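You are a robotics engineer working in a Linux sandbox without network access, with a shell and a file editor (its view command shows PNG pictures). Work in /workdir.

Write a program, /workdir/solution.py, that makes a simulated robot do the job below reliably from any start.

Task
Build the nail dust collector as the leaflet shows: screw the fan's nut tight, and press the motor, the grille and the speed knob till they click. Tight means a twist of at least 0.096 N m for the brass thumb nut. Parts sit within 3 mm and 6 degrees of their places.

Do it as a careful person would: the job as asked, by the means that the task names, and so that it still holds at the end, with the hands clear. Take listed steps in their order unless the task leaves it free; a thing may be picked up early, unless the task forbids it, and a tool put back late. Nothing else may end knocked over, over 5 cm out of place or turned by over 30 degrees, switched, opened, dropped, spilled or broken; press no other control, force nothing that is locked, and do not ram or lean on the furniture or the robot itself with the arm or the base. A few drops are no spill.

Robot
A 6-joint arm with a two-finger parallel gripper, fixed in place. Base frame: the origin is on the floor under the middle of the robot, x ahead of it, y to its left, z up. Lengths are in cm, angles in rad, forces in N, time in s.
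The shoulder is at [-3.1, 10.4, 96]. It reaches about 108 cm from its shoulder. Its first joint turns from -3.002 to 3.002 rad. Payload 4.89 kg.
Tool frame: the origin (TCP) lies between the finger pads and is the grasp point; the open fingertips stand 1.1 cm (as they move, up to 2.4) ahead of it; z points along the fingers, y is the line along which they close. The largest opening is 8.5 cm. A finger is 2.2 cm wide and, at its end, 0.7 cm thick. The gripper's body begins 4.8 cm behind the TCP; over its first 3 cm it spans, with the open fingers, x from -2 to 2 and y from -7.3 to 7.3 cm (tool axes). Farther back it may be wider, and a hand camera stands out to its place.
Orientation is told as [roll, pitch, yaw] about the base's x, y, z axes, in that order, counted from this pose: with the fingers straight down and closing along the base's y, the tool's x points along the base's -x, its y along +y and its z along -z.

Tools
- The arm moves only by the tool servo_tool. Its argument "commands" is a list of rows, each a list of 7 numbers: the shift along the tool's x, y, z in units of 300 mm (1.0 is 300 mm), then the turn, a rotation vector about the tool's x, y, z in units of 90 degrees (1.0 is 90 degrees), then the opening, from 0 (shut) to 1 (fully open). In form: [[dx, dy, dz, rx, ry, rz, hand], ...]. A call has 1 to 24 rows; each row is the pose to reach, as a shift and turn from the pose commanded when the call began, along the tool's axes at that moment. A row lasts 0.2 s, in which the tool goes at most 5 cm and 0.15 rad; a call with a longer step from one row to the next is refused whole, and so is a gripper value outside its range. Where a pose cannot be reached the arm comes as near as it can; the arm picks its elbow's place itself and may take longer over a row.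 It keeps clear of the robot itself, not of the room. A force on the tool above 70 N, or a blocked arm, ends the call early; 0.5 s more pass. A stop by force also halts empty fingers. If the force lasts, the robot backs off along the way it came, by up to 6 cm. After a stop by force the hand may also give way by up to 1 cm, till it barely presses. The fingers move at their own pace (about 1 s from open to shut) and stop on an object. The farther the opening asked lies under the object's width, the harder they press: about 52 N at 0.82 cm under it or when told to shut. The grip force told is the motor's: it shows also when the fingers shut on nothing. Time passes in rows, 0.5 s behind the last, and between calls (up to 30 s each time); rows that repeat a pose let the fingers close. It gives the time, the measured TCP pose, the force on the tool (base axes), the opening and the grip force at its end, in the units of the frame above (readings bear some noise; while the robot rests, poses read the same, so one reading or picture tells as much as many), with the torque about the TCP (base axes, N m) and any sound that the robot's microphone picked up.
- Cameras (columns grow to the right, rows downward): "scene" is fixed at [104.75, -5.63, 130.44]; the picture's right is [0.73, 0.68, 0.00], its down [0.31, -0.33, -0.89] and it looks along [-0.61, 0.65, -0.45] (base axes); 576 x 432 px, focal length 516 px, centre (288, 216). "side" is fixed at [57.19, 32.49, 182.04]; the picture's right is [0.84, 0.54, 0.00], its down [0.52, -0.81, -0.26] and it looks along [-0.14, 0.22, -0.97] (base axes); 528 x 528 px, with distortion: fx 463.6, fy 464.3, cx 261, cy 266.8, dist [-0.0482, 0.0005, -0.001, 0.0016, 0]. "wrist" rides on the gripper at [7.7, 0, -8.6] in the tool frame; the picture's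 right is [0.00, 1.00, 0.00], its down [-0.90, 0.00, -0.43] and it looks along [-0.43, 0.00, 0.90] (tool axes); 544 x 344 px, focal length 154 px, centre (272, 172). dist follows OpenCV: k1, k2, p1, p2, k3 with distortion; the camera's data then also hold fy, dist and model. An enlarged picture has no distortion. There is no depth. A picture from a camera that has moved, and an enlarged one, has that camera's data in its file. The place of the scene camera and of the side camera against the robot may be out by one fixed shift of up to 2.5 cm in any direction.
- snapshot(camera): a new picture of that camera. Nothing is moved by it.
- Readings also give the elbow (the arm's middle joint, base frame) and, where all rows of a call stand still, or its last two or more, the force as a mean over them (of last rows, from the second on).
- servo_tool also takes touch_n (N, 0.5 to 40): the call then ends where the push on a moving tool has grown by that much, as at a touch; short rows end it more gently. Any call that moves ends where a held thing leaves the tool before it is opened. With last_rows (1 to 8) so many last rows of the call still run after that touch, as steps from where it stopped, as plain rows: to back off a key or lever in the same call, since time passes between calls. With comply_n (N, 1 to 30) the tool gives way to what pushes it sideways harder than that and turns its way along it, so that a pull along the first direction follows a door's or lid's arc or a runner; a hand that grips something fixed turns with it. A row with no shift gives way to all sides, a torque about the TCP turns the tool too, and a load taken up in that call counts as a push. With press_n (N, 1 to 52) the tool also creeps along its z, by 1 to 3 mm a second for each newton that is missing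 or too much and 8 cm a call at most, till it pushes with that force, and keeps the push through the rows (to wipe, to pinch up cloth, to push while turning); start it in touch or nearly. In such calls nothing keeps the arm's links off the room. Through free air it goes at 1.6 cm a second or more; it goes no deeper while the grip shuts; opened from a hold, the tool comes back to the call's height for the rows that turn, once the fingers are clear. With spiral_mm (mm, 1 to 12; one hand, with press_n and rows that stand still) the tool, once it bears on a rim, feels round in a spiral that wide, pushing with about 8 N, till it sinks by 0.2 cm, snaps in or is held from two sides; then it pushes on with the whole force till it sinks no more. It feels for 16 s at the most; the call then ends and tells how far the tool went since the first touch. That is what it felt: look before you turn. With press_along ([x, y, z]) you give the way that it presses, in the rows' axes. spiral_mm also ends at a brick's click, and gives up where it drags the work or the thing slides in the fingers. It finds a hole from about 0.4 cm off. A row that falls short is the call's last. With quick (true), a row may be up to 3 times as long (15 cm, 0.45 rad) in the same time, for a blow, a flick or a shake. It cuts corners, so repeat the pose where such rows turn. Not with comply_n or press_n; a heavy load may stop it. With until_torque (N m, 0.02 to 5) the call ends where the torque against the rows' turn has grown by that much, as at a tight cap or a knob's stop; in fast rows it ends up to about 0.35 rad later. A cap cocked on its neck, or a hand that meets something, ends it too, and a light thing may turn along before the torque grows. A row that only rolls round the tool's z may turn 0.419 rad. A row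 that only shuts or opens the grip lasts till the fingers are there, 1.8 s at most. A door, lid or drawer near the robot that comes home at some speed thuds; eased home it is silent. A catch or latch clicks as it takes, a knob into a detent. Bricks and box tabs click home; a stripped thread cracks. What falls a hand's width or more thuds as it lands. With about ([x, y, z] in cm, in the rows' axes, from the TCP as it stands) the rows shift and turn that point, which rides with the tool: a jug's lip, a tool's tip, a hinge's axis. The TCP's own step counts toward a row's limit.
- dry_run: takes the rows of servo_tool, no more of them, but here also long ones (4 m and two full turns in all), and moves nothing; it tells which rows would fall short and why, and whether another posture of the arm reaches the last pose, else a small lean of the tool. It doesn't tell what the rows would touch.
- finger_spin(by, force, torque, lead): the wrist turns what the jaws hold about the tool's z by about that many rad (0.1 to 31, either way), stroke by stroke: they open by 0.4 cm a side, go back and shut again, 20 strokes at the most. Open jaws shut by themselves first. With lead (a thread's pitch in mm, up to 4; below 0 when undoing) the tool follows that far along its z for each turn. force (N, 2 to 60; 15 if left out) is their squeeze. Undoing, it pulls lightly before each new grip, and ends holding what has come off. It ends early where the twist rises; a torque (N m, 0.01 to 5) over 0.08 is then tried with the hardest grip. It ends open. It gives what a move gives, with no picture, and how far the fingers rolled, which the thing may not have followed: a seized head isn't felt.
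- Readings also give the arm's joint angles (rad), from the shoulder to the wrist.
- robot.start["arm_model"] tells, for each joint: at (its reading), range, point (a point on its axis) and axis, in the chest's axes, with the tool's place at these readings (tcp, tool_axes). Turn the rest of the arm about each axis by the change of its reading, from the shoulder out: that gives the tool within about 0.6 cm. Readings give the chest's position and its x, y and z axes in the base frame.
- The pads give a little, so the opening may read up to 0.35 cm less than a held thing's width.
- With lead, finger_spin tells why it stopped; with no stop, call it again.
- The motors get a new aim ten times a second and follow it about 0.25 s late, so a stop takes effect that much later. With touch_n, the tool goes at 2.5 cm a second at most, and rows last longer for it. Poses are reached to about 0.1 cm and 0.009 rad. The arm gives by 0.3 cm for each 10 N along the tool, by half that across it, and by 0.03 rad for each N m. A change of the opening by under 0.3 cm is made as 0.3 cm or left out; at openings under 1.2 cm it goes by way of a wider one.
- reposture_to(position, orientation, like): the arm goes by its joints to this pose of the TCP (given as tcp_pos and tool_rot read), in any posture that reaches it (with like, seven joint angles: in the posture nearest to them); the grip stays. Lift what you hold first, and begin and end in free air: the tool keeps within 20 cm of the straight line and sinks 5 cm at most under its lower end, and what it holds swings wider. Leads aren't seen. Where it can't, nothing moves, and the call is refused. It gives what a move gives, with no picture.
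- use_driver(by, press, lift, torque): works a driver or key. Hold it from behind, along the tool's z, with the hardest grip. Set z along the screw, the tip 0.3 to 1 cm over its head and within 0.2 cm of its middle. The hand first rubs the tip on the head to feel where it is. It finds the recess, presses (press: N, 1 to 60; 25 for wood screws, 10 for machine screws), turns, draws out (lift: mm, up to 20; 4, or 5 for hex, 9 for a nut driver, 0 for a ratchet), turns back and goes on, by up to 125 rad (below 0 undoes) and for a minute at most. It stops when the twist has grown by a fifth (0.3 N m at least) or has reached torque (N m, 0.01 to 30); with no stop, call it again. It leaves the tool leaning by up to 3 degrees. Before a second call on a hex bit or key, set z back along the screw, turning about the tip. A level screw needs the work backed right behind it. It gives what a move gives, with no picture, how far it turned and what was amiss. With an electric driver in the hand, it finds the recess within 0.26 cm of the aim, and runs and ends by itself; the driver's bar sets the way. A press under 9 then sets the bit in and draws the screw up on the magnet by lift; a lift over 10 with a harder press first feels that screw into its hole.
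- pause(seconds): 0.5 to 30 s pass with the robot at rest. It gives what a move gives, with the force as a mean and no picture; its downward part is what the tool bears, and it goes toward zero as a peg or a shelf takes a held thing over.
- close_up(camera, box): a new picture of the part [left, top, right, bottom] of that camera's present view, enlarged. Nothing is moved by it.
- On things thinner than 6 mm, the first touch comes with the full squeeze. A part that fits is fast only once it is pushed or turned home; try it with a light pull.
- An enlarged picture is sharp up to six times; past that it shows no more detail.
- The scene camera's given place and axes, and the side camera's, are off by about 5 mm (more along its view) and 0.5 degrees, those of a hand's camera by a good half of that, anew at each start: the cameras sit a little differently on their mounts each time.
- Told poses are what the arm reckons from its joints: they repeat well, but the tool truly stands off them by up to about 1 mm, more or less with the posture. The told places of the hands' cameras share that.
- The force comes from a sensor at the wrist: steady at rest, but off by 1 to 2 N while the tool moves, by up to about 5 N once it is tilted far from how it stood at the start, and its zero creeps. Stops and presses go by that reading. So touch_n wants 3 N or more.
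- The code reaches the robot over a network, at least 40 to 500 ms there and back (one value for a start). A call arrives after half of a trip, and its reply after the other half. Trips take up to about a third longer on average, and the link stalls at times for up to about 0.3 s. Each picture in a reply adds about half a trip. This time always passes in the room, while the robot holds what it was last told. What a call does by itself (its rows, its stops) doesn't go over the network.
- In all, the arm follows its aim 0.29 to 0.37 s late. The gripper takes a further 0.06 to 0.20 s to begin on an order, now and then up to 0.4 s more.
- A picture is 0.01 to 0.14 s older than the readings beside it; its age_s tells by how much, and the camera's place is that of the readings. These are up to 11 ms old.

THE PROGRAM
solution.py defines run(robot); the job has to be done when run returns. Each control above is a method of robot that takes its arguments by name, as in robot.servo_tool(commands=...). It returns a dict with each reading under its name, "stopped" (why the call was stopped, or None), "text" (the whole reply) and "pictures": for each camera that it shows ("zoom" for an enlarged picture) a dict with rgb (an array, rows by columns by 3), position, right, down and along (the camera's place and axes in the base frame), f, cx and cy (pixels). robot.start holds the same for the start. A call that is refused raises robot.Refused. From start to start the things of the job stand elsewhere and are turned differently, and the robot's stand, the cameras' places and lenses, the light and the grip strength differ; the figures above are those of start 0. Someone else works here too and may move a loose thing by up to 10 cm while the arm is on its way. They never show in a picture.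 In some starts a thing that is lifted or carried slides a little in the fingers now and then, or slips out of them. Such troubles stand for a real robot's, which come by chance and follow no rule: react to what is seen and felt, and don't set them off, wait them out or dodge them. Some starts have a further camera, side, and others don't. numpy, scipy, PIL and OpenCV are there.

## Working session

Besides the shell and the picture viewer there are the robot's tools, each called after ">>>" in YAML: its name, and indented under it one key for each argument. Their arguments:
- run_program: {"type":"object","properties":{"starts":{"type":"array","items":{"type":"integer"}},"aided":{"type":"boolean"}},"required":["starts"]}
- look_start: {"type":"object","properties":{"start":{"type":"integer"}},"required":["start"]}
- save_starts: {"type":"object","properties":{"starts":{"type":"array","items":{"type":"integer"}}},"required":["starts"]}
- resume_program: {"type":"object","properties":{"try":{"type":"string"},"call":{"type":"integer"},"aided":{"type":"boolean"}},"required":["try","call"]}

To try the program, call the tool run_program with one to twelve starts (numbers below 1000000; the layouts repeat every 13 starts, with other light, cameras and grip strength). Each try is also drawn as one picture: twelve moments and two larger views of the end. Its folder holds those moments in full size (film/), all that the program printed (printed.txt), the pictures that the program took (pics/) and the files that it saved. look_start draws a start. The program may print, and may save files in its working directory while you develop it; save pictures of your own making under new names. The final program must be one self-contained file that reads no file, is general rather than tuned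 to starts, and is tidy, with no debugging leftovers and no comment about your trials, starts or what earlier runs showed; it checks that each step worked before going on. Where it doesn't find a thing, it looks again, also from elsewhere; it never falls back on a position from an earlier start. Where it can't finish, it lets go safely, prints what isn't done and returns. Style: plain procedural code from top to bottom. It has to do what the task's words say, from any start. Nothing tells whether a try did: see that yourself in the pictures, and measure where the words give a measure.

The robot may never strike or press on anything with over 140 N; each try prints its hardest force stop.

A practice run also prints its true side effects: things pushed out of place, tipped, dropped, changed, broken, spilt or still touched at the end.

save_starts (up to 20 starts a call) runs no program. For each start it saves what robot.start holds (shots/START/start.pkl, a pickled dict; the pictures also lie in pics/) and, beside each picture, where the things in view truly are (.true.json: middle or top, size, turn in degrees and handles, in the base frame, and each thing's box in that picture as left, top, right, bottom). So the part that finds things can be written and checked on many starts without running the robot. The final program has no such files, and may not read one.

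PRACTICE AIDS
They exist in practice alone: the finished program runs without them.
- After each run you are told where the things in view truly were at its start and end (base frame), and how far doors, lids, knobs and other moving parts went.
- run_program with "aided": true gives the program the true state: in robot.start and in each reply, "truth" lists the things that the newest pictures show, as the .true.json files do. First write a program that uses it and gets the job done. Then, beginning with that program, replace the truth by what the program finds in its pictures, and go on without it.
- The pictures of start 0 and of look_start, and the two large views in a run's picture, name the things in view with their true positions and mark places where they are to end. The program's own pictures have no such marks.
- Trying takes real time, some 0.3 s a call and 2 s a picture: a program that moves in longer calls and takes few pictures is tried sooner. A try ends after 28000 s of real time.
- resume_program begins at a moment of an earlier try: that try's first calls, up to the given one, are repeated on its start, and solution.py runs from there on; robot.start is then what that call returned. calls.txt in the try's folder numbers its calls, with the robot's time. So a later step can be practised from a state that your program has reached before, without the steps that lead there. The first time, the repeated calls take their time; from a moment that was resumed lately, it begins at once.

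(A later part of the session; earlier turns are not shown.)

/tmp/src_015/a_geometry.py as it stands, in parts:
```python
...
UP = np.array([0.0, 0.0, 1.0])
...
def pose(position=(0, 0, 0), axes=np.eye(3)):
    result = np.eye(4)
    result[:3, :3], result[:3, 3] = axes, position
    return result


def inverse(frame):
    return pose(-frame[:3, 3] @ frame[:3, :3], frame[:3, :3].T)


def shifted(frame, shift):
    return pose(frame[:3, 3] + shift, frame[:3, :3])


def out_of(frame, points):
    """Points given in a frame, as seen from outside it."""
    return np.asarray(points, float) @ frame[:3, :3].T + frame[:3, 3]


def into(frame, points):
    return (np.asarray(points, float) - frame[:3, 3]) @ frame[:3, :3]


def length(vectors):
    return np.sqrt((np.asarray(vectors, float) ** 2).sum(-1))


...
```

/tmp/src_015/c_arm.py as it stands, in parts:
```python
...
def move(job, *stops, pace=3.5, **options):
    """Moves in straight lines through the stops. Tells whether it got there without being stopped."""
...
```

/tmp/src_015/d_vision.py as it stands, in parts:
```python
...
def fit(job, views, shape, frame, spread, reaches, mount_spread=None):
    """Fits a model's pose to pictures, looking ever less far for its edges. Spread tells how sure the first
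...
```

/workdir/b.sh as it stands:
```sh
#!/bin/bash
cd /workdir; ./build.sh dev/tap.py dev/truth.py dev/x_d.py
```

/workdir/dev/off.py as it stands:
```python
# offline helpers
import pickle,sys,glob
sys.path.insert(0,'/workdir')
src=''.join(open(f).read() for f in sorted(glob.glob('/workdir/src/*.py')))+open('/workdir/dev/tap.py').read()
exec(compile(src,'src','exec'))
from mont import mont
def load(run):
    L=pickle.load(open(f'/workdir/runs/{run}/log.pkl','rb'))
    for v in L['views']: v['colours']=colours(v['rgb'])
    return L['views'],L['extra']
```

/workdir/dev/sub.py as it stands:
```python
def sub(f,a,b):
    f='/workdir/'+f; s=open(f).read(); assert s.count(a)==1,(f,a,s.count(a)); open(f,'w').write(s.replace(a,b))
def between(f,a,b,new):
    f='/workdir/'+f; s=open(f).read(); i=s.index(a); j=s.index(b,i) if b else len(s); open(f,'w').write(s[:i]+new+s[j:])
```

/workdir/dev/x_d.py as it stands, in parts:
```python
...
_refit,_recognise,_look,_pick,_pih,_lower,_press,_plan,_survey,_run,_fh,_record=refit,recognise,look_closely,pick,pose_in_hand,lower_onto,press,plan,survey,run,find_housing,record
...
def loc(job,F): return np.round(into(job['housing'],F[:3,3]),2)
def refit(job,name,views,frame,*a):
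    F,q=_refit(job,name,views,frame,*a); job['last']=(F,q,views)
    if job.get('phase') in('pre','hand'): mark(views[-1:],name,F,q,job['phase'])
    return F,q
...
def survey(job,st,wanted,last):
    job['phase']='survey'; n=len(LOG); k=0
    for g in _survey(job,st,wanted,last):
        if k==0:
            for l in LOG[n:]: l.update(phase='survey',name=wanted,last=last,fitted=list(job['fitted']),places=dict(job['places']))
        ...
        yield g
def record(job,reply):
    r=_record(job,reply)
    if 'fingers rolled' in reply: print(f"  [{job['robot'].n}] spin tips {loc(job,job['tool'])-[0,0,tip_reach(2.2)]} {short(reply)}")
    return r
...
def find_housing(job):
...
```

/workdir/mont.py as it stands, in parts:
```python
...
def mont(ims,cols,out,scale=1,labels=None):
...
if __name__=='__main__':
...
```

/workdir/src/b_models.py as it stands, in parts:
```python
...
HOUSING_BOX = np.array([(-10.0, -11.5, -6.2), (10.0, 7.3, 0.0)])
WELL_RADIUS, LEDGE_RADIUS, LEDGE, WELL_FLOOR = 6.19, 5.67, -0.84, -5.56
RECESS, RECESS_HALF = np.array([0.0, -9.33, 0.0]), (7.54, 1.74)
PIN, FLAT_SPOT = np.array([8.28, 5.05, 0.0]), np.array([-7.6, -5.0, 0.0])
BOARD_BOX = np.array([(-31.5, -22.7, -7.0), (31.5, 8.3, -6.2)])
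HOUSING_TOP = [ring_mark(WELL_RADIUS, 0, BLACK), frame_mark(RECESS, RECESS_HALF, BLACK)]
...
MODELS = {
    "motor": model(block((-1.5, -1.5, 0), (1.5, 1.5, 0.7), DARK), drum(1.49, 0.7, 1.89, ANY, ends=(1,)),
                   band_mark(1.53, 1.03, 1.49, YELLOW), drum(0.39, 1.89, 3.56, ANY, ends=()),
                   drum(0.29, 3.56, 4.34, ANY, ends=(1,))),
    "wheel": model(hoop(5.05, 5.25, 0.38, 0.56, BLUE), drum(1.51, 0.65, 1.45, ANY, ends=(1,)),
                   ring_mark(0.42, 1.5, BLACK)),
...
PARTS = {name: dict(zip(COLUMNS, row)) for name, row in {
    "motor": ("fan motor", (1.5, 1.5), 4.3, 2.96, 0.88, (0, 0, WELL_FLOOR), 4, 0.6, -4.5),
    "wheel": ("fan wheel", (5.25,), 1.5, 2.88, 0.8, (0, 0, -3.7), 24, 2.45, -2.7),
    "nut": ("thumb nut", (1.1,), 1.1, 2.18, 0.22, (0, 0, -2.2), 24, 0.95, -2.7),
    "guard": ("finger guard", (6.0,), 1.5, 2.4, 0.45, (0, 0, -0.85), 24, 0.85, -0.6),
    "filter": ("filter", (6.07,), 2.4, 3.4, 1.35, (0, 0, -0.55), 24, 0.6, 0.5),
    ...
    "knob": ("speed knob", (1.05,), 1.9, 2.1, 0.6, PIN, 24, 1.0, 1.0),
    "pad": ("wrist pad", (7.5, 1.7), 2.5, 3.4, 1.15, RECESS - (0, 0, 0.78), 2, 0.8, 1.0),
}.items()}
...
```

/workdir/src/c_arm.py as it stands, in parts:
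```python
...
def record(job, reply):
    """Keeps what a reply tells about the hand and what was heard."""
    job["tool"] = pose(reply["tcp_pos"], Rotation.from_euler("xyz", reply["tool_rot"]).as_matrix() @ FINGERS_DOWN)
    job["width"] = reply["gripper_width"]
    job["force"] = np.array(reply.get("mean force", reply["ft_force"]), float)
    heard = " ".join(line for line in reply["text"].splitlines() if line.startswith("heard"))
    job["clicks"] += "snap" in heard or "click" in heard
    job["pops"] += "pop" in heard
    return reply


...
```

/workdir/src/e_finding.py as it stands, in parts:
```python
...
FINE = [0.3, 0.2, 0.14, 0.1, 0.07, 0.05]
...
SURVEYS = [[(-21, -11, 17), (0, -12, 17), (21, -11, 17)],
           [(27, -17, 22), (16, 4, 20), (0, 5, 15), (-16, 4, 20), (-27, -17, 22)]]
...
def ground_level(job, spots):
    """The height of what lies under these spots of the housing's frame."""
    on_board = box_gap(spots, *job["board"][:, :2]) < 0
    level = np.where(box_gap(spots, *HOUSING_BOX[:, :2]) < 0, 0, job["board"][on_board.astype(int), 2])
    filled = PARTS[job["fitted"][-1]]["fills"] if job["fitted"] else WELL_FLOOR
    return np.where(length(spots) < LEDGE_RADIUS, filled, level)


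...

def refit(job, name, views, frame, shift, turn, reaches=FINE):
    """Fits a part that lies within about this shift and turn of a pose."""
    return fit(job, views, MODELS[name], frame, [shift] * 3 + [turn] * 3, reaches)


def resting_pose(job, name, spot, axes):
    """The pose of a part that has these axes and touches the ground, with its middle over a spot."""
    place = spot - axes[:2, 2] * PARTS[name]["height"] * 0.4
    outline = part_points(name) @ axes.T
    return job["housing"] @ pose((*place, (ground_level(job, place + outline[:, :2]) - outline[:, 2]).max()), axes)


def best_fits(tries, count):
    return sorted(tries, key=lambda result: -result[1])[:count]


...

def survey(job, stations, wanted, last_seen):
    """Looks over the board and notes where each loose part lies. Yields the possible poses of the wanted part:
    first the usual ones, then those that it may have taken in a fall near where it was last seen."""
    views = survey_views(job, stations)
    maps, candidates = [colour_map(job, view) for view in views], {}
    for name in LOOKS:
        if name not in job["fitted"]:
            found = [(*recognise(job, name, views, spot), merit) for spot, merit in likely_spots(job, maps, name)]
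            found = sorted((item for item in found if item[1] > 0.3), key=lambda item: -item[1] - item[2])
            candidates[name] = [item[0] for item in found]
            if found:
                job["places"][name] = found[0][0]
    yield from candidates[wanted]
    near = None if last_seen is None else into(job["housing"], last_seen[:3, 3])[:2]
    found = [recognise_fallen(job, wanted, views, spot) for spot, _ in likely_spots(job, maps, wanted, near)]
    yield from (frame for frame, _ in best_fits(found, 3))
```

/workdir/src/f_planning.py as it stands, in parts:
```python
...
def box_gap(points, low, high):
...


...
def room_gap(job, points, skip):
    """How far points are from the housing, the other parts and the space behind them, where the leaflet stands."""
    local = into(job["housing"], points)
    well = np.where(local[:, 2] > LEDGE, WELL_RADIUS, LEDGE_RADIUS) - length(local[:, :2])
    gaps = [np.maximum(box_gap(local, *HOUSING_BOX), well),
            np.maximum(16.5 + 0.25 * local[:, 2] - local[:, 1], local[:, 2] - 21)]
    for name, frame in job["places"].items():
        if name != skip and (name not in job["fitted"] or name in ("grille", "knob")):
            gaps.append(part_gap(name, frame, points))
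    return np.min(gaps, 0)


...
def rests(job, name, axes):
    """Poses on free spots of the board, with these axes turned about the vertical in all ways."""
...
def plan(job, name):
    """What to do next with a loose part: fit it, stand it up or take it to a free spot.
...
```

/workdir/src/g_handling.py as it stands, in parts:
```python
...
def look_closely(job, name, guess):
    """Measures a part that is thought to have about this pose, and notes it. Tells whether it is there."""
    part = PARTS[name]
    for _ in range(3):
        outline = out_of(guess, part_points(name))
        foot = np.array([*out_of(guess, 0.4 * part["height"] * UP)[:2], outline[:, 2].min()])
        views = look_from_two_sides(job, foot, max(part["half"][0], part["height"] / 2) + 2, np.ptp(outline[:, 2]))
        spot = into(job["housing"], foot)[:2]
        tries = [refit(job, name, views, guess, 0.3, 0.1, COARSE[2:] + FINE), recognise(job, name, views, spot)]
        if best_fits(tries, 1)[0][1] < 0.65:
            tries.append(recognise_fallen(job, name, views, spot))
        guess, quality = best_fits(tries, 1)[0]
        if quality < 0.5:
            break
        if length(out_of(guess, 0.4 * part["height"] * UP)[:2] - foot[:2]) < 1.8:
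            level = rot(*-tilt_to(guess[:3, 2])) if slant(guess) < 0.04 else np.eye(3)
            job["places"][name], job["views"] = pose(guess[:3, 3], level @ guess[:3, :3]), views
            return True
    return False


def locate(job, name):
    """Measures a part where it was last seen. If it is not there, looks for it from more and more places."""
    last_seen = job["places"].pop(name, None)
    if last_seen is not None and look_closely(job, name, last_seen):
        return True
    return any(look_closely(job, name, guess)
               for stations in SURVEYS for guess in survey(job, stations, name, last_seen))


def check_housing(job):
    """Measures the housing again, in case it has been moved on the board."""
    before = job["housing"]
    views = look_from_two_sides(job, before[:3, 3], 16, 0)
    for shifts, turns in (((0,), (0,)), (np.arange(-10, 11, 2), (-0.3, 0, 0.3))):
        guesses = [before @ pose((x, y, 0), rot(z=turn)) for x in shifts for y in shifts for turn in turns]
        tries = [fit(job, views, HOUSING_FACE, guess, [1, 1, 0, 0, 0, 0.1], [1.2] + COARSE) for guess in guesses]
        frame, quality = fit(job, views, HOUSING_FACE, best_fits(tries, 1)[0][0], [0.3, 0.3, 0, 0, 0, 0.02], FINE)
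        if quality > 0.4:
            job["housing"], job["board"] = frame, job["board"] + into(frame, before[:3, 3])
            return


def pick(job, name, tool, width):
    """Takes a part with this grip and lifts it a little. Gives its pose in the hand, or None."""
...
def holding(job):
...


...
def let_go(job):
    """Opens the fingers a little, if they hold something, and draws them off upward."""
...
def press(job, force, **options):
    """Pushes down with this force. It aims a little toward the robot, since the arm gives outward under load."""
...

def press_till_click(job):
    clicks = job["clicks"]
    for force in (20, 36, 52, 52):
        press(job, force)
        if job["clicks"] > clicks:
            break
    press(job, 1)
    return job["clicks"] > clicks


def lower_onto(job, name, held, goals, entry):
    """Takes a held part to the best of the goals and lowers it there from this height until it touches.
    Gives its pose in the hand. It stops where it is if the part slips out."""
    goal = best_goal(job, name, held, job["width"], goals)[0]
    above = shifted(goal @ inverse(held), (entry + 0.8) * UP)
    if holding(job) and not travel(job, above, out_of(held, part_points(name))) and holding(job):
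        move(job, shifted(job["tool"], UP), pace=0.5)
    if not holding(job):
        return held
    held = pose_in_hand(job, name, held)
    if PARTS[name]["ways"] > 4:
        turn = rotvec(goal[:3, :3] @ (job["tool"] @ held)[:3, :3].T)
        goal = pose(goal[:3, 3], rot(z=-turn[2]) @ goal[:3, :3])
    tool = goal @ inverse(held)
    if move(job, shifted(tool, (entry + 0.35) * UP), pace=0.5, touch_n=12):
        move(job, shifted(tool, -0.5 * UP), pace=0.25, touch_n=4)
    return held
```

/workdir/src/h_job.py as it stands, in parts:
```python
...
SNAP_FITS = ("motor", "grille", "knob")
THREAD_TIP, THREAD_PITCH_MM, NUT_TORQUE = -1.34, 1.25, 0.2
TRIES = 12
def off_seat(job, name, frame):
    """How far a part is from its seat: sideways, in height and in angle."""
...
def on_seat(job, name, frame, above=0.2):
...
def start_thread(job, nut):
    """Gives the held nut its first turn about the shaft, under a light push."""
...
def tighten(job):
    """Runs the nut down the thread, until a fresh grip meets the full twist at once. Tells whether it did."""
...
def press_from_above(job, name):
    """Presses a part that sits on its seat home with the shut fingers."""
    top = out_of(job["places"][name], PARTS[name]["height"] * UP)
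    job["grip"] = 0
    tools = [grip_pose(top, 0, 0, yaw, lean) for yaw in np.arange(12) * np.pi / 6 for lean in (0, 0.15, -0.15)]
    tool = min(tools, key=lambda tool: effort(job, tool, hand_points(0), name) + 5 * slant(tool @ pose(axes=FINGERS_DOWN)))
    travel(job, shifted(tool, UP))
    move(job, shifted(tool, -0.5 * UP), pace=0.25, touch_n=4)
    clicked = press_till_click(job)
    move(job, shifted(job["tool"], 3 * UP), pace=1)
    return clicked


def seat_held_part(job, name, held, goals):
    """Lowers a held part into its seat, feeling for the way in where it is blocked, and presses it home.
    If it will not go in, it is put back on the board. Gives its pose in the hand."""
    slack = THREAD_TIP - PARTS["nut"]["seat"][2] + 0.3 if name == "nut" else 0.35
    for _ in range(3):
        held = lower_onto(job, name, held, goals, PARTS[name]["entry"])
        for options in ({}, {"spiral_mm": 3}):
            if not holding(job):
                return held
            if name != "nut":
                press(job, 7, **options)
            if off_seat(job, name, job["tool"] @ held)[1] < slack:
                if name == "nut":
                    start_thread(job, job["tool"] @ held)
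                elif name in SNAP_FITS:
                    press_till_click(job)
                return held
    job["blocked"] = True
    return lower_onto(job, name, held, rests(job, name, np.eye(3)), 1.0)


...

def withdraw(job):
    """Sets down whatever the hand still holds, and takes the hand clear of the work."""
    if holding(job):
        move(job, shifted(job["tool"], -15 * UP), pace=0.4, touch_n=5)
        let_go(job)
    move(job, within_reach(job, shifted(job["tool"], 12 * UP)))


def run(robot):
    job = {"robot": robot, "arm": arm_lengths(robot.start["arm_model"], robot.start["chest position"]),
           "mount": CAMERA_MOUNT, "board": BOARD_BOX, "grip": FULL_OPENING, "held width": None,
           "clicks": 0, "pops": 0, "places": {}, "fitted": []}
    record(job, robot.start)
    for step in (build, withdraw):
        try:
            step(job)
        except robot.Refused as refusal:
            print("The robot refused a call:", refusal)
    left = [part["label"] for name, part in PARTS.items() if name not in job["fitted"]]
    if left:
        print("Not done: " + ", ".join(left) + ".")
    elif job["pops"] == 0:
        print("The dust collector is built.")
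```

```bash
cd /workdir && cat > dl.sh <<'E'
#!/bin/bash
# drop log
for d in $(ls -d /workdir/runs/$1_start${2:-*} | sort -V); do echo "== ${d##*/}"
grep -v "spin tips\|heard: snap\|^housing\|^END\| hand q\| press \(7 \|20\|36\|52\)\|pick ok\|touch  " $d/dev.txt | sed "s/array//; s/'err', //; s/; the commanded pose is now the measured one//; s/(\+\[/[/; s/\])/]/" | tr -s ' ' | cut -c1-${3:-130} ; done
E
chmod +x dl.sh; ./dl.sh 016 7; ./dl.sh 016 1;  ./dl.sh 016 3 | sed -n '1p;/nut look/,$p'
```

```text
== 016_start7
[23] survey3 motor #0 [ 7.23 -23.23 -5.25] 1.46
[27] motor look True q0.78 at [ 9.54 -24.5 -4.96] slant 1.79 [ 0.04, 0.04, -0.04], 103)
 plan lean 12 roll 1.2 w 2.96 REST
 DROP motor row 11 at [-16.16 -14.56 0.81] 
 [33] touch LOST [-22.93 -10.12 -1.03] F [ 0. -0.2 0.8]
[38] motor look False q0.14 at [-21.33 -11.27 -4.83] slant 0.49 [-1.45, 1.98, 1.74], 90)
[44] survey3 motor #0 [-20.24 -14.47 -4.58] 1.58
[48] motor look True q0.77 at [-21.35 -12.13 -4.72] slant 1.57 [ 0.04, -0.04, -0.03], 90)
 plan lean 36 roll -0.8 w 2.96 REST
[65] motor look True q0.77 at [-26.09 -8.94 -4.74] slant 1.59 [-0. , 0.06, -0.11], 91)
 plan lean 30 roll 0.2 w 2.96 REST
[81] motor look True q0.82 at [-28.42 -13.65 -6.18] slant 0.00 [-0.03, 0.03, 0.05], 0)
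 plan lean 0 roll -0.7 w 2.96 final
 [93] servo5 {'press_n': 7, 'spiral_mm': 3} e=[-0.04 -0.06 -0.34] a=0.018 F=[-0.1 0.4 6.4] w=2.99 the tool went since the first to
[102] motor look True q0.72 at [-0.03 0.01 -5.55] slant 0.00 [ 0.01, -0.02, -0.02], 0)
[106] wheel look True q0.88 at [-22.65 -21.17 -6.16] slant 0.00 [ 0.12, -0.12, 0.06], 0)
 plan lean 0 roll -0.0 w 2.88 final
 DROP wheel row 7 at [-10.3 -9.64 6.45] 
 [112] touch LOST [-4.06 -3.91 3.38] F [0. 0.2 0.2]
[117] wheel look False q0.24 at [-2.87 -1.07 4.05] slant 1.07 [15.04, 6.64, 9.89], 180)
[123] survey3 wheel #0 [-18.75 -7.94 -5.76] 0.08
[127] wheel look True q0.64 at [-18.71 -7.95 -5.22] slant 0.00 [-0.2, -0. , 1. ], 180)
 plan lean 0 roll -0.2 w 2.88 final
 [133] pick FAILED preq 0.58 w 4.12
[137] wheel look True q0.63 at [-18.72 -7.94 -5.25] slant 0.00 [-0.21, -0. , 0.98], 180)
 plan lean 0 roll -0.2 w 2.88 final
 [143] pick FAILED preq 0.60 w 4.05
[147] wheel look True q0.64 at [-18.71 -7.95 -5.27] slant 0.00 [-0.2 , -0.01, 0.95], 180)
 plan lean 0 roll -0.5 w 2.88 final
 [153] pick FAILED preq 0.59 w 4.05
[157] wheel look True q0.64 at [-18.69 -7.95 -5.27] slant 0.00 [-0.18, -0.01, 0.96], 180)
 plan lean 0 roll -0.2 w 2.88 final
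 [163] pick FAILED preq 0.57 w 4.07
[167] wheel look True q0.63 at [-18.71 -7.94 -5.25] slant 0.00 [-0.2 , -0. , 0.98], 180)
 plan lean 0 roll -0.2 w 2.88 final
 [173] pick FAILED preq 0.59 w 4.16
[177] wheel look True q0.62 at [-18.7 -7.96 -5.25] slant 0.00 [-0.19, -0.02, 0.97], 180)
 plan lean 0 roll -0.0 w 2.88 final
 [183] pick FAILED preq 0.59 w 4.07
[187] wheel look True q0.63 at [-18.71 -7.95 -5.28] slant 0.00 [-0.2 , -0.01, 0.95], 180)
 plan lean 0 roll -0.1 w 2.88 final
 [193] pick FAILED preq 0.59 w 4.07
[197] wheel look True q0.59 at [-18.71 -7.94 -5.32] slant 0.00 [-0.2 , 0. , 0.91], 180)
 plan lean 0 roll -0.4 w 2.88 final
 [203] pick FAILED preq 0.58 w 4.12
[207] wheel look True q0.63 at [-18.7 -7.95 -5.25] slant 0.00 [-0.19, -0.01, 0.98], 180)
 plan lean 0 roll -0.2 w 2.88 final
 [213] pick FAILED preq 0.58 w 4.12
[217] wheel look True q0.62 at [-18.71 -7.95 -5.26] slant 0.00 [-0.2 , -0. , 0.97], 180)
 plan lean 0 roll -0.2 w 2.88 final
 [223] pick FAILED preq 0.62 w 4.07
[227] wheel look True q0.64 at [-18.7 -7.95 -5.26] slant 0.00 [-0.19, -0. , 0.97], 180)
 plan lean 0 roll -0.1 w 2.88 final
 [233] pick FAILED preq 0.60 w 4.07
Not done: fan wheel, thumb nut, finger guard, filter, grille, speed knob, wrist pad.
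== 016_start1
[23] survey3 motor #0 [-13.39 -7.36 -4.41] 1.87
[27] motor look True q0.74 at [-13.63 -7.57 -4.67] slant 1.60 [-0.01, -0. , -0.1 ], 91)
 plan lean 35 roll 0.5 w 2.96 REST
 [33] servo18 e=[-4.57 1.92 0.58] a=0.348 F=[-0.4 -1.5 0.7] w=0.0 stopped in row 15: the held thing left the tool
 [33] touch LOST [ -0.19 -14.88 4.05] F [-0.4 -1.5 0.7]
[38] motor look False q0.20 at [ 0.05 -12.64 -0.4 ] slant 0.68 [-5.33, 3.02, 5.91], 90)
[44] survey3 motor #0 [ 2.7 -17.88 -4.6 ] 1.58
[48] motor look True q0.80 at [ 2.7 -17.88 -4.72] slant 1.56 [-0.02, 0.01, -0.07], 90)
 plan lean 9 roll 0.2 w 2.96 REST
 DROP motor row 10 at [-14.14 -11.53 6.58] heard: thud
 [55] touch LOST [-14.5 -10.89 1.95] F [0. 0.6 0.1]
[60] motor look False q0.14 at [-11.07 -11.83 -6.87] slant 0.58 [-1.02, 3.18, -1.03], 0)
[66] survey3 motor #0 [-10.54 -14.07 -6.05] 0.02
[70] motor look True q0.81 at [-10.51 -13.88 -6.26] slant 0.00 [ 0. , 0.04, -0.07], 0)
 plan lean 0 roll -0.2 w 2.96 final
[86] motor look True q0.69 at [ 0.1 0.31 -5.59] slant 0.00 [-0.06, -0.01, -0.1 ], 0)
 plan lean 0 roll -0.1 w 2.96 final
 [92] servo4 e=[0. 0.01 0.14] a=0.013 F=[ 0.1 -0.1 -0.8] w=2.96 heard: pop
 [98] servo5 {'press_n': 7, 'spiral_mm': 3} e=[ 0.08 0.51 -0.82] a=0.047 F=[-0.3 -0.2 5.6] w=2.96 the tool went since the first to
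 [105] servo5 {'press_n': 7, 'spiral_mm': 3} e=[ 0.25 0.03 -0.02] a=0.015 F=[-0.2 -0.2 6.1] w=2.96 the tool went since the first t
 [112] servo5 {'press_n': 7, 'spiral_mm': 3} e=[-0.16 0.42 -0.03] a=0.010 F=[-0.2 -0.6 6.1] w=2.96 the tool went since the first t
[127] motor look True q0.86 at [-20.73 -8.18 -6.23] slant 0.00 [-0.02, -0.07, -0.04], 0)
 plan lean 0 roll 0.1 w 2.96 final
[147] motor look True q0.71 at [-0.02 0.04 -5.59] slant 0.00 [-0.04, 0.06, -0.1 ], 0)
Not done: a catch has come undone.
Not done: fan wheel, thumb nut, finger guard, filter, grille, speed knob, wrist pad.
== 016_start3
[161] nut look True q0.85 at [ 2.49 -24.04 -6.91] slant 0.00 [0.01, 0.05, 0.09], 0)
 plan lean 0 roll -1.0 w 2.18 final
 DROP nut row 8 at [ 0.55 -5.34 5.9 ] 
 [167] touch LOST [-0.13 0.04 3.26] F [-0.2 0. -0.8]
[172] nut look False q0.22 at [-0.84 0.55 -0.83] slant 1.43 [-1.42, 10.65, -0.61], 180)
[178] survey3 nut #0 [ 0.45 -9.65 -0.53] 0.07
[182] nut look True q0.75 at [ 0.5 -9.56 -0.71] slant 0.09 [ 0.08, 0.01, -0.01], 180)
 plan None REST
Not done: thumb nut, finger guard, filter, grille, speed knob, wrist pad.
```

```bash
cd /workdir && ./dl.sh 016 2 110 | grep -A3 "DROP" | grep -v "touch LOST\|look False\|^--" | head -24; ./dl.sh 016 2 110 | sed -n '/DROP knob/,$p' | head -12; sed -n '/^\[48\]/,/^\[86\]/p' runs/016_start1/dev.txt | cut -c1-150; python3 - <<'E'
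exec(open('/workdir/dev/off.py').read())
V,E=load('016_start1'); last=None
for v in V:
    t=[t for t in v['truth'] if 'housing' in t['name']]; p=[t for t in v['truth'] if 'wrist pad' in t['name']]
    s=(t and (t[0]['centre'],t[0]['yaw']))
    if s and s!=last: print(v['n'],s); last=s
E
```

```text
 DROP motor row 10 at [-17.98 -7.7 1.43] 
[38] motor look True q0.75 at [-17.6 -9.63 -4.71] slant 1.56 [-0.04, -0.07, -0.07], 90)
 plan lean 28 roll 2.6 w 2.96 REST
 DROP wheel row 5 at [-19.98 -9.13 3.52] 
[96] survey3 wheel #0 [-20.93 -9.78 -6.03] 0.01
 DROP nut row 3 at [ 9.57 -13.24 5.95] 
[138] survey3 nut #0 [ 13.59 -13.6 -4.95] 1.55
 DROP guard row 2 at [18.52 2.27 6.17] 
[240] survey3 guard #0 [19.68 2.47 -6.07] 0.01
 DROP filter row 11 at [-2.77 0.36 7.03] 
[282] survey3 filter #0 [-6.28 0.5 0.52] 0.08
 DROP grille row 3 at [ 20.88 -13.78 1.38] 
[324] survey3 grille #0 [ 21.83 -14.35 -6.13] 0.01
 DROP knob row 7 at [ 8.98 -3.17 6.35] 
[363] knob look True q0.53 at [ 8.58 5.15 -1.3 ] slant 1.35 [ 0.5 , 9.93, -2.07], 0)
 plan None REST
 DROP knob row 7 at [ 8.98 -3.17 6.35] 
 [358] touch LOST [8.29 4.71 3.31] F [ 0.2 -0.7 -0.4]
[363] knob look True q0.53 at [ 8.58 5.15 -1.3 ] slant 1.35 [ 0.5 , 9.93, -2.07], 0)
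 plan None REST
Not done: speed knob, wrist pad.
[48] motor look True q0.80 at [  2.7  -17.88  -4.72] slant 1.56 ('err', array([-0.02,  0.01, -0.07]), 90)
  plan lean 9 roll 0.2 w 2.96 REST
  [53] pick ok preq 0.71 w 2.96
  DROP motor row 10 at [-14.14 -11.53   6.58] heard: thud
  [55] touch LOST [-14.5  -10.89   1.95] F [0.  0.6 0.1]
[60] motor look False q0.14 at [-11.07 -11.83  -6.87] slant 0.58 ('err', array([-1.02,  3.18, -1.03]), 0)
[66] survey3 motor #0 [-10.54 -14.07  -6.05] 0.02
[70] motor look True q0.81 at [-10.51 -13.88  -6.26] slant 0.00 ('err', array([ 0.  ,  0.04, -0.07]), 0)
  plan lean 0 roll -0.2 w 2.96 final
  [75] pick ok preq 0.84 w 2.92
  [78] hand q0.84 [ 0.03 -0.    0.18] [ 0.001 -0.009 -0.015]
  [80] touch  [ 0.04  0.06 -4.78] F [0.2 0.  0.9]
    [81] servo5 {'press_n': 7} e=[0.03 0.02 0.17] a=0.005 F=[ 0.9 -1.2  6.7] w=0.8 heard: snap
  [81] press 7  [ 0.07  0.09 -4.61] F [ 0.9 -1.2  6.7]
[86] motor look True q0.69 at [ 0.1   0.31 -5.59] slant 0.00 ('err', array([-0.06, -0.01, -0.1 ]), 0)
3 ([42.0, 78.4, 78.4], 0.0)
84 ([42.2, 78.7, 78.4], 1.0)
94 ([42.3, 79.1, 78.4], 1.0)
```

```bash
cd /workdir && python3 - <<'E'
exec(open('dev/sub.py').read())
B='src/b_models.py'
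sub(B,'''RECESS, RECESS_HALF = np.array([0.0, -9.33, 0.0]), (7.54, 1.74)
''','''RECESS, RECESS_HALF = np.array([0.0, -9.33, 0.0]), (7.54, 1.74)
RECESS_BOX = RECESS + np.array([(-1, -1, -1), (1, 1, 99)]) * (*RECESS_HALF, 0.78)
''')
sub(B,'RECESS - (0, 0, 0.78), 2','RECESS + RECESS_BOX[0] * UP, 2')
A='src/c_arm.py'
sub(A,'''    job["clicks"] += "snap" in heard or "click" in heard
    job["pops"] += "pop" in heard
''','''    job["catches"] += ("snap" in heard or "click" in heard) - ("pop" in heard)
''')
sub(A,'"""Keeps what a reply tells about the hand and what was heard."""','"""Keeps what a reply tells about the hand, and counts by their sounds the catches that hold."""')
sub(A,'''    job["force"] = np.array(reply.get("mean force", reply["ft_force"]), float)
''','')
F='src/e_finding.py'
sub(F,'''    filled = PARTS[job["fitted"][-1]]''','''    level = np.where(box_gap(spots, *RECESS_BOX[:, :2]) < 0, RECESS_BOX[0, 2], level)
    filled = PARTS[job["fitted"][-1]]''')
sub(F,'''def best_fits(''','''def middle_of(name, frame):
    return out_of(frame, 0.4 * PARTS[name]["height"] * UP)


def best_fits(''')
between(F,'def refit(','def resting_pose','''def refit(job, name, views, frame, shift, turn, reaches=FINE):
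    """Fits a part that lies within about this shift and turn of a pose. A fit below the ground is worth nothing."""
    frame, quality = fit(job, views, MODELS[name], frame, [shift] * 3 + [turn] * 3, reaches)
    middle = into(job["housing"], middle_of(name, frame))
    return frame, quality * (middle[2] > ground_level(job, middle[None, :2])[0] - 0.6)


''')
sub(F,'def survey(job, stations, wanted, last_seen):','def survey(job, stations, wanted, near):')
sub(F,'in a fall near where it was last seen."""','in a fall near a spot of the housing\'s frame."""')
sub(F,'''    near = None if last_seen is None else into(job["housing"], last_seen[:3, 3])[:2]
''','')
P='src/f_planning.py'
sub(P,'''    gaps = [np.maximum(box_gap(local, *HOUSING_BOX), well),''','''    gaps = [np.max([box_gap(local, *HOUSING_BOX), well, -box_gap(local, *RECESS_BOX)], 0),''')
G='src/g_handling.py'
sub(G,'np.array([*out_of(guess, 0.4 * part["height"] * UP)[:2], outline','np.array([*middle_of(name, guess)[:2], outline')
sub(G,'length(out_of(guess, 0.4 * part["height"] * UP)[:2] - foot[:2])','length(middle_of(name, guess)[:2] - foot[:2])')
between(G,'    last_seen = job["places"].pop','def check_housing','''    near, last_seen = into(job["housing"], job["tool"][:3, 3])[:2], job["places"].pop(name, None)
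    if last_seen is not None and look_closely(job, name, last_seen):
        return True
    return any(look_closely(job, name, guess) for stations in SURVEYS for guess in survey(job, stations, name, near))


''')
sub(G,'''            job["housing"], job["board"] = frame, job["board"] + into(frame, before[:3, 3])
''','''            job["housing"], job["board"] = frame, job["board"] + into(frame, before[:3, 3])
            for name in job["fitted"]:
                job["places"][name] = frame @ inverse(before) @ job["places"][name]
''')
between(G,'def press_till_click','def lower_onto','''def press_till_click(job):
    before = job["catches"]
    for force in (20, 36, 52, 52):
        press(job, force)
        if job["catches"] > before:
            break
    press(job, 1)


''')
H='src/h_job.py'
sub(H,'''    clicked = press_till_click(job)
    move(job, shifted(job["tool"], 3 * UP), pace=1)
    return clicked
''','''    press_till_click(job)
    move(job, shifted(job["tool"], 3 * UP), pace=1)
''')
between(H,'def seat_held_part','def withdraw','''def catches_undone(job, names):
    """How many of the catches of these parts do not hold."""
    return sum(name in SNAP_FITS for name in names) - job["catches"]


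def seat_held_part(job, name, held, goals):
    """Lowers a held part into its seat, feeling for the way in where it is blocked, and presses it home.
    Gives its pose in the hand, and whether it stayed blocked."""
    slack = THREAD_TIP - PARTS["nut"]["seat"][2] + 0.3 if name == "nut" else 0.35
    for _ in range(3):
        held = lower_onto(job, name, held, goals, PARTS[name]["entry"])
        for options in ({}, {"spiral_mm": 3}):
            if holding(job) and name != "nut":
                press(job, 7, **options)
            if not holding(job):
                return held, False
            if off_seat(job, name, job["tool"] @ held)[1] < slack:
                if name == "nut":
                    start_thread(job, job["tool"] @ held)
                elif catches_undone(job, job["fitted"] + [name]) > 0:
                    press_till_click(job)
                return held, False
    return held, True


def handle(job, name):
    """Takes a loose part one step on: into its seat, or to a better place on the board.
    Its place is forgotten if it slips out or cannot be gripped, so that it is looked for anew."""
    grip, goals, to_seat = plan(job, name)
    if grip is None:
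        del job["places"][name]
        return
    held, blocked = pick(job, name, *grip), False
    if held is None:
        return
    if to_seat:
        held, blocked = seat_held_part(job, name, held, goals)
    if blocked or not to_seat:
        held = lower_onto(job, name, held, rests(job, name, np.eye(3)) if blocked else goals, 1.0)
    job["places"][name] = job["tool"] @ held
    if not holding(job):
        del job["places"][name]
    let_go(job)
    if blocked:
        check_housing(job)


def install(job, name):
    """Fits one part and checks that it sits right. Tells whether it does."""
    tight = False
    for _ in range(TRIES):
        if not locate(job, name):
            return False
        frame = job["places"][name]
        if off_seat(job, name, frame)[0] < 1.5 and not on_seat(job, name, frame, 1.1):
            check_housing(job)
        if name == "nut" and on_seat(job, name, frame, 1.1):
            if tight:
                return on_seat(job, name, frame, 0.3)
            tight = tighten(job)
        elif catches_undone(job, job["fitted"] + [name]) > 0 and name in SNAP_FITS and on_seat(job, name, frame, 0.45):
            press_from_above(job, name)
        elif on_seat(job, name, frame):
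            return True
        else:
            handle(job, name)
    return False


def mend_catches(job):
    """Presses home again what was heard to pop out of its catch. Tells whether all catches hold."""
    for name in ("knob", "grille", "motor"):
        uncovered = name in job["fitted"] and (name != "motor" or "guard" not in job["fitted"])
        if uncovered and catches_undone(job, job["fitted"]) > 0:
            press_from_above(job, name)
    return catches_undone(job, job["fitted"]) <= 0


def build(job):
    if find_housing(job):
        for name in PARTS:
            if not install(job, name):
                return
            job["fitted"].append(name)
            if not mend_catches(job):
                return


''')
sub(H,'"clicks": 0, "pops": 0,','"catches": 0,')
between(H,'    left = [part',None,'''    left = [part["label"] for name, part in PARTS.items() if name not in job["fitted"]]
    if catches_undone(job, job["fitted"]) > 0:
        left.append("a catch that has come undone")
    print("Not done: " + ", ".join(left) + "." if left else "The dust collector is built.")
''')
D='dev/x_d.py'
sub(D,"    r=_record(job,reply)\n","    r=_record(job,reply); job['force']=np.array(reply.get('mean force',reply['ft_force']),float)\n")
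sub(D,"def record(job,reply):","_ch=check_housing\ndef check_housing(job):\n    b=job['housing']; _ch(job); print('  check_housing',np.round(into(b,job['housing'][:3,3]),2),round(job['housing'][1,0]-b[1,0],3))\ndef record(job,reply):")
E
./build.sh dev/tap.py dev/truth.py dev/x_d.py dev/x_drop.py; python3 /tmp/t4.py | grep -c NONE;  python3 - <<'E'
exec(open('/workdir/dev/off.py').read())
V,E=load('016_start7'); W=[v for v in V if v['n'] in (125,127,129,104,106,108)]
mont([v['rgb'] for v in W],3,'/workdir/v/a.png',1.1,[str(v['n']) for v in W])
E
```

```text
0
```

View /workdir/v/a.png

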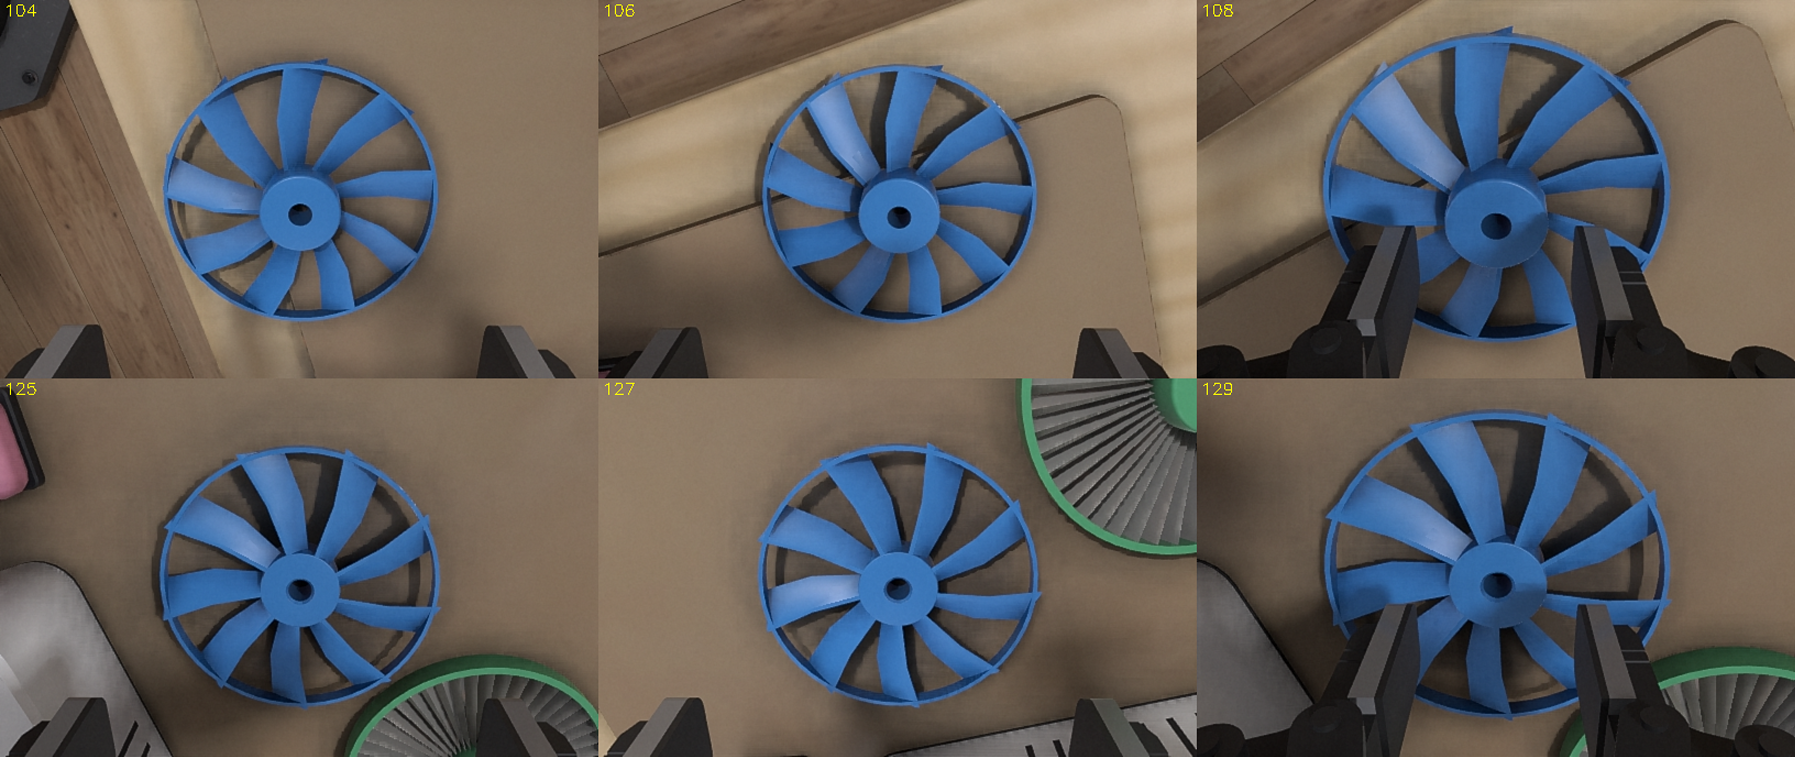

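>>> run_program:
  starts: [4,5,6,8,9,10]
  aided: true

```text
start 4: the program ran to its end; ended at 1042 s after 457 calls; force stops 0; side effects: none; picture: runs/017_start4/film.png
truly, at the start (base frame, cm): fan wheel middle [16.7, 54.5, 75.5], turned 67.0 degrees; finger guard middle [66.5, 79.7, 75.5], turned 0.0 degrees; pleated filter middle [20.9, 79.7, 76.0], turned 160.0 degrees; wrist pad middle [35.5, 57.3, 76.0], turned 3.0 degrees; fan motor middle [48.6, 60.6, 76.3], turned 40.0 degrees; brass thumb nut middle [54.1, 54.1, 75.3], turned -121.0 degrees; top grille middle [71.0, 57.9, 75.8], turned 165.0 degrees; speed knob middle [55.7, 61.4, 75.7], turned 161.0 degrees; brown parts board middle [42.0, 68.5, 74.4], turned 0.0 degrees; dust collector housing middle [42.0, 73.4, 78.4], turned 0.0 degrees
truly, at the end (base frame, cm): fan wheel middle [42.1, 75.9, 78.1], turned 2.0 degrees; finger guard middle [42.1, 75.7, 80.8], turned 2.0 degrees; pleated filter middle [42.0, 75.7, 81.6], turned 164.0 degrees; wrist pad middle [42.0, 66.3, 81.5], turned 0.0 degrees; fan motor middle [42.1, 75.7, 77.6], turned 1.0 degrees; brass thumb nut middle [42.1, 75.7, 79.4], turned -177.0 degrees; top grille middle [42.1, 75.7, 82.1], turned 169.0 degrees; speed knob middle [50.3, 80.6, 82.0], turned -97.0 degrees; dust collector housing middle [42.1, 73.4, 78.4], turned 0.0 degrees; brown parts board middle [42.0, 68.5, 74.4], turned 0.0 degrees; dust collector leaflet middle [43.4, 101.0, 87.3], turned -4.0 degrees
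The dust collector is built. 456

start 5: the program ran to its end; ended at 1030 s after 381 calls; force stops 0; side effects: none; picture: runs/017_start5/film.png
truly, at the start (base frame, cm): fan wheel middle [15.3, 50.6, 75.5], turned -156.0 degrees; finger guard middle [71.0, 66.5, 75.5], turned 0.0 degrees; pleated filter middle [17.9, 74.9, 75.9], turned 101.0 degrees; wrist pad middle [40.1, 43.2, 76.0], turned -24.0 degrees; fan motor middle [32.6, 62.3, 76.3], turned 44.0 degrees; brass thumb nut middle [62.0, 43.5, 75.3], turned 54.0 degrees; top grille middle [76.3, 47.6, 75.8], turned 67.0 degrees; speed knob middle [62.8, 52.4, 75.7], turned 14.0 degrees; brown parts board middle [47.0, 58.5, 74.4], turned 0.0 degrees; dust collector housing middle [47.0, 63.4, 78.4], turned 0.0 degrees
truly, at the end (base frame, cm): fan wheel middle [47.0, 65.5, 78.1], turned -169.0 degrees; finger guard middle [47.0, 65.7, 80.8], turned 39.0 degrees; pleated filter middle [47.1, 65.7, 81.6], turned 112.0 degrees; wrist pad middle [44.6, 48.5, 76.0], turned 2.0 degrees; fan motor middle [47.0, 65.7, 77.6], turned 89.0 degrees; brass thumb nut middle [47.0, 65.7, 79.4], turned 75.0 degrees; top grille middle [47.0, 65.7, 82.1], turned 89.0 degrees; speed knob middle [55.2, 70.7, 82.0], turned 25.0 degrees; dust collector housing middle [47.0, 63.4, 78.4], turned 0.0 degrees; brown parts board middle [47.0, 58.5, 74.4], turned 0.0 degrees; dust collector leaflet middle [49.3, 93.4, 87.3], turned -12.0 degrees
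Not done: wrist pad. 380

start 6: the program ran to its end; ended at 3833 s after 367 calls; force stops 0; side effects: none; picture: runs/017_start6/film.png
truly, at the start (base frame, cm): fan wheel middle [18.8, 45.5, 75.5], turned 50.0 degrees; finger guard middle [71.0, 66.5, 75.5], turned 0.0 degrees; pleated filter middle [22.6, 69.9, 76.0], turned 80.0 degrees; wrist pad middle [35.8, 46.0, 76.0], turned -157.0 degrees; fan motor middle [58.2, 48.0, 76.3], turned -79.0 degrees; brass thumb nut middle [57.0, 42.5, 75.1], turned 143.0 degrees; top grille middle [75.7, 48.7, 75.9], turned -38.0 degrees; speed knob middle [50.8, 46.2, 75.7], turned 115.0 degrees
truly, at the end (base frame, cm): fan wheel middle [46.9, 65.7, 78.1], turned 62.0 degrees; finger guard middle [71.0, 66.5, 75.5], turned 0.0 degrees; pleated filter middle [22.6, 69.9, 76.0], turned 80.0 degrees; wrist pad middle [35.8, 46.0, 76.0], turned -157.0 degrees; fan motor middle [47.0, 65.7, 77.6], turned -179.0 degrees; brass thumb nut middle [47.0, 65.6, 79.4], turned 80.0 degrees; top grille middle [75.7, 48.7, 75.9], turned -38.0 degrees; speed knob middle [50.8, 46.2, 75.7], turned 115.0 degrees; dust collector housing middle [47.0, 63.4, 78.4], turned 0.0 degrees; brown parts board middle [47.0, 58.5, 74.4], turned 0.0 degrees; dust collector leaflet middle [56.0, 91.6, 87.3], turned 3.0 degrees
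Not done: thumb nut, finger guard, filter, grille, speed knob, wrist pad. 366

start 8: the program ran to its end; ended at 562 s after 273 calls; force stops 0; side effects: none; picture: runs/017_start8/film.png
truly, at the start (base frame, cm): fan wheel middle [15.8, 54.5, 75.5], turned 45.0 degrees; finger guard middle [76.2, 73.5, 75.5], turned 16.0 degrees; pleated filter middle [20.9, 78.8, 76.0], turned -89.0 degrees; wrist pad middle [40.5, 57.3, 76.0], turned 3.0 degrees; fan motor middle [57.1, 54.9, 76.3], turned 59.0 degrees; brass thumb nut middle [38.4, 52.3, 75.0], turned 26.0 degrees; top grille middle [73.7, 56.3, 75.9], turned -66.0 degrees; speed knob middle [51.0, 60.4, 75.7], turned 150.0 degrees
truly, at the end (base frame, cm): fan wheel middle [46.9, 75.9, 78.1], turned 48.0 degrees; finger guard middle [76.2, 73.5, 75.5], turned 16.0 degrees; pleated filter middle [20.9, 78.8, 76.0], turned -89.0 degrees; wrist pad middle [40.5, 57.2, 76.0], turned 3.0 degrees; fan motor middle [47.0, 75.7, 77.6], turned -90.0 degrees; brass thumb nut middle [40.2, 60.5, 75.9], turned -129.0 degrees; top grille middle [73.7, 56.3, 75.9], turned -66.0 degrees; speed knob middle [51.0, 60.4, 75.7], turned 150.0 degrees; dust collector housing middle [47.0, 73.4, 78.4], turned 0.0 degrees; brown parts board middle [47.0, 68.5, 74.4], turned 0.0 degrees
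Not done: thumb nut, finger guard, filter, grille, speed knob, wrist pad. 272

start 9: the program ran to its end; ended at 1861 s after 691 calls; force stops 0; side effects: none; picture: runs/017_start9/film.png
truly, at the start (base frame, cm): fan wheel middle [27.9, 48.0, 75.5], turned -87.0 degrees; finger guard middle [82.9, 71.1, 75.5], turned -93.0 degrees; pleated filter middle [32.3, 68.4, 76.0], turned -38.0 degrees; wrist pad middle [42.2, 45.2, 76.0], turned -48.0 degrees; fan motor middle [66.3, 62.7, 76.3], turned -23.0 degrees; brass thumb nut middle [64.8, 44.7, 75.3], turned 113.0 degrees; top grille middle [81.8, 49.0, 75.9], turned 115.0 degrees; speed knob middle [52.2, 47.6, 75.7], turned 11.0 degrees
truly, at the end (base frame, cm): fan wheel middle [52.2, 65.7, 78.1], turned -88.0 degrees; finger guard middle [52.1, 65.7, 80.8], turned -16.0 degrees; pleated filter middle [52.2, 65.7, 81.6], turned 3.0 degrees; wrist pad middle [42.2, 45.2, 76.0], turned -48.0 degrees; fan motor middle [52.1, 65.7, 77.6], turned 88.0 degrees; brass thumb nut middle [52.1, 65.7, 79.4], turned 134.0 degrees; top grille middle [52.1, 65.7, 82.1], turned 159.0 degrees; speed knob middle [28.3, 51.4, 75.7], turned 135.0 degrees; dust collector housing middle [52.1, 63.4, 78.4], turned 0.0 degrees; brown parts board middle [52.0, 58.5, 74.4], turned 0.0 degrees; dust collector leaflet middle [49.9, 91.2, 87.3], turned -9.0 degrees
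Not done: speed knob, wrist pad. 690

start 10: the program ran to its end; ended at 1072 s after 403 calls; force stops 0; side effects: none; picture: runs/017_start10/film.png
truly, at the start (base frame, cm): fan wheel middle [27.6, 47.4, 75.5], turned -147.0 degrees; finger guard middle [81.0, 66.5, 75.5], turned 0.0 degrees; pleated filter middle [30.8, 72.5, 76.0], turned -85.0 degrees; wrist pad middle [52.8, 49.2, 76.0], turned -179.0 degrees; fan motor middle [65.6, 40.5, 76.1], turned -72.0 degrees; brass thumb nut middle [42.6, 46.8, 75.3], turned 70.0 degrees; top grille middle [84.1, 49.4, 75.9], turned 118.0 degrees; speed knob middle [72.7, 50.5, 75.7], turned -90.0 degrees
truly, at the end (base frame, cm): fan wheel middle [57.2, 65.6, 78.1], turned -149.0 degrees; finger guard middle [57.1, 65.7, 80.8], turned 29.0 degrees; pleated filter middle [57.0, 65.7, 81.6], turned -38.0 degrees; wrist pad middle [52.8, 49.2, 76.0], turned -179.0 degrees; fan motor middle [57.1, 65.7, 77.6], turned -91.0 degrees; brass thumb nut middle [57.1, 65.7, 79.4], turned 0.0 degrees; top grille middle [57.1, 65.7, 82.1], turned 154.0 degrees; speed knob middle [71.4, 70.7, 75.8], turned -16.0 degrees; dust collector housing middle [57.1, 63.4, 78.4], turned 0.0 degrees; brown parts board middle [57.0, 58.5, 74.4], turned 0.0 degrees; dust collector leaflet middle [66.2, 90.3, 87.3], turned -11.0 degrees
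Not done: speed knob, wrist pad. 402
```

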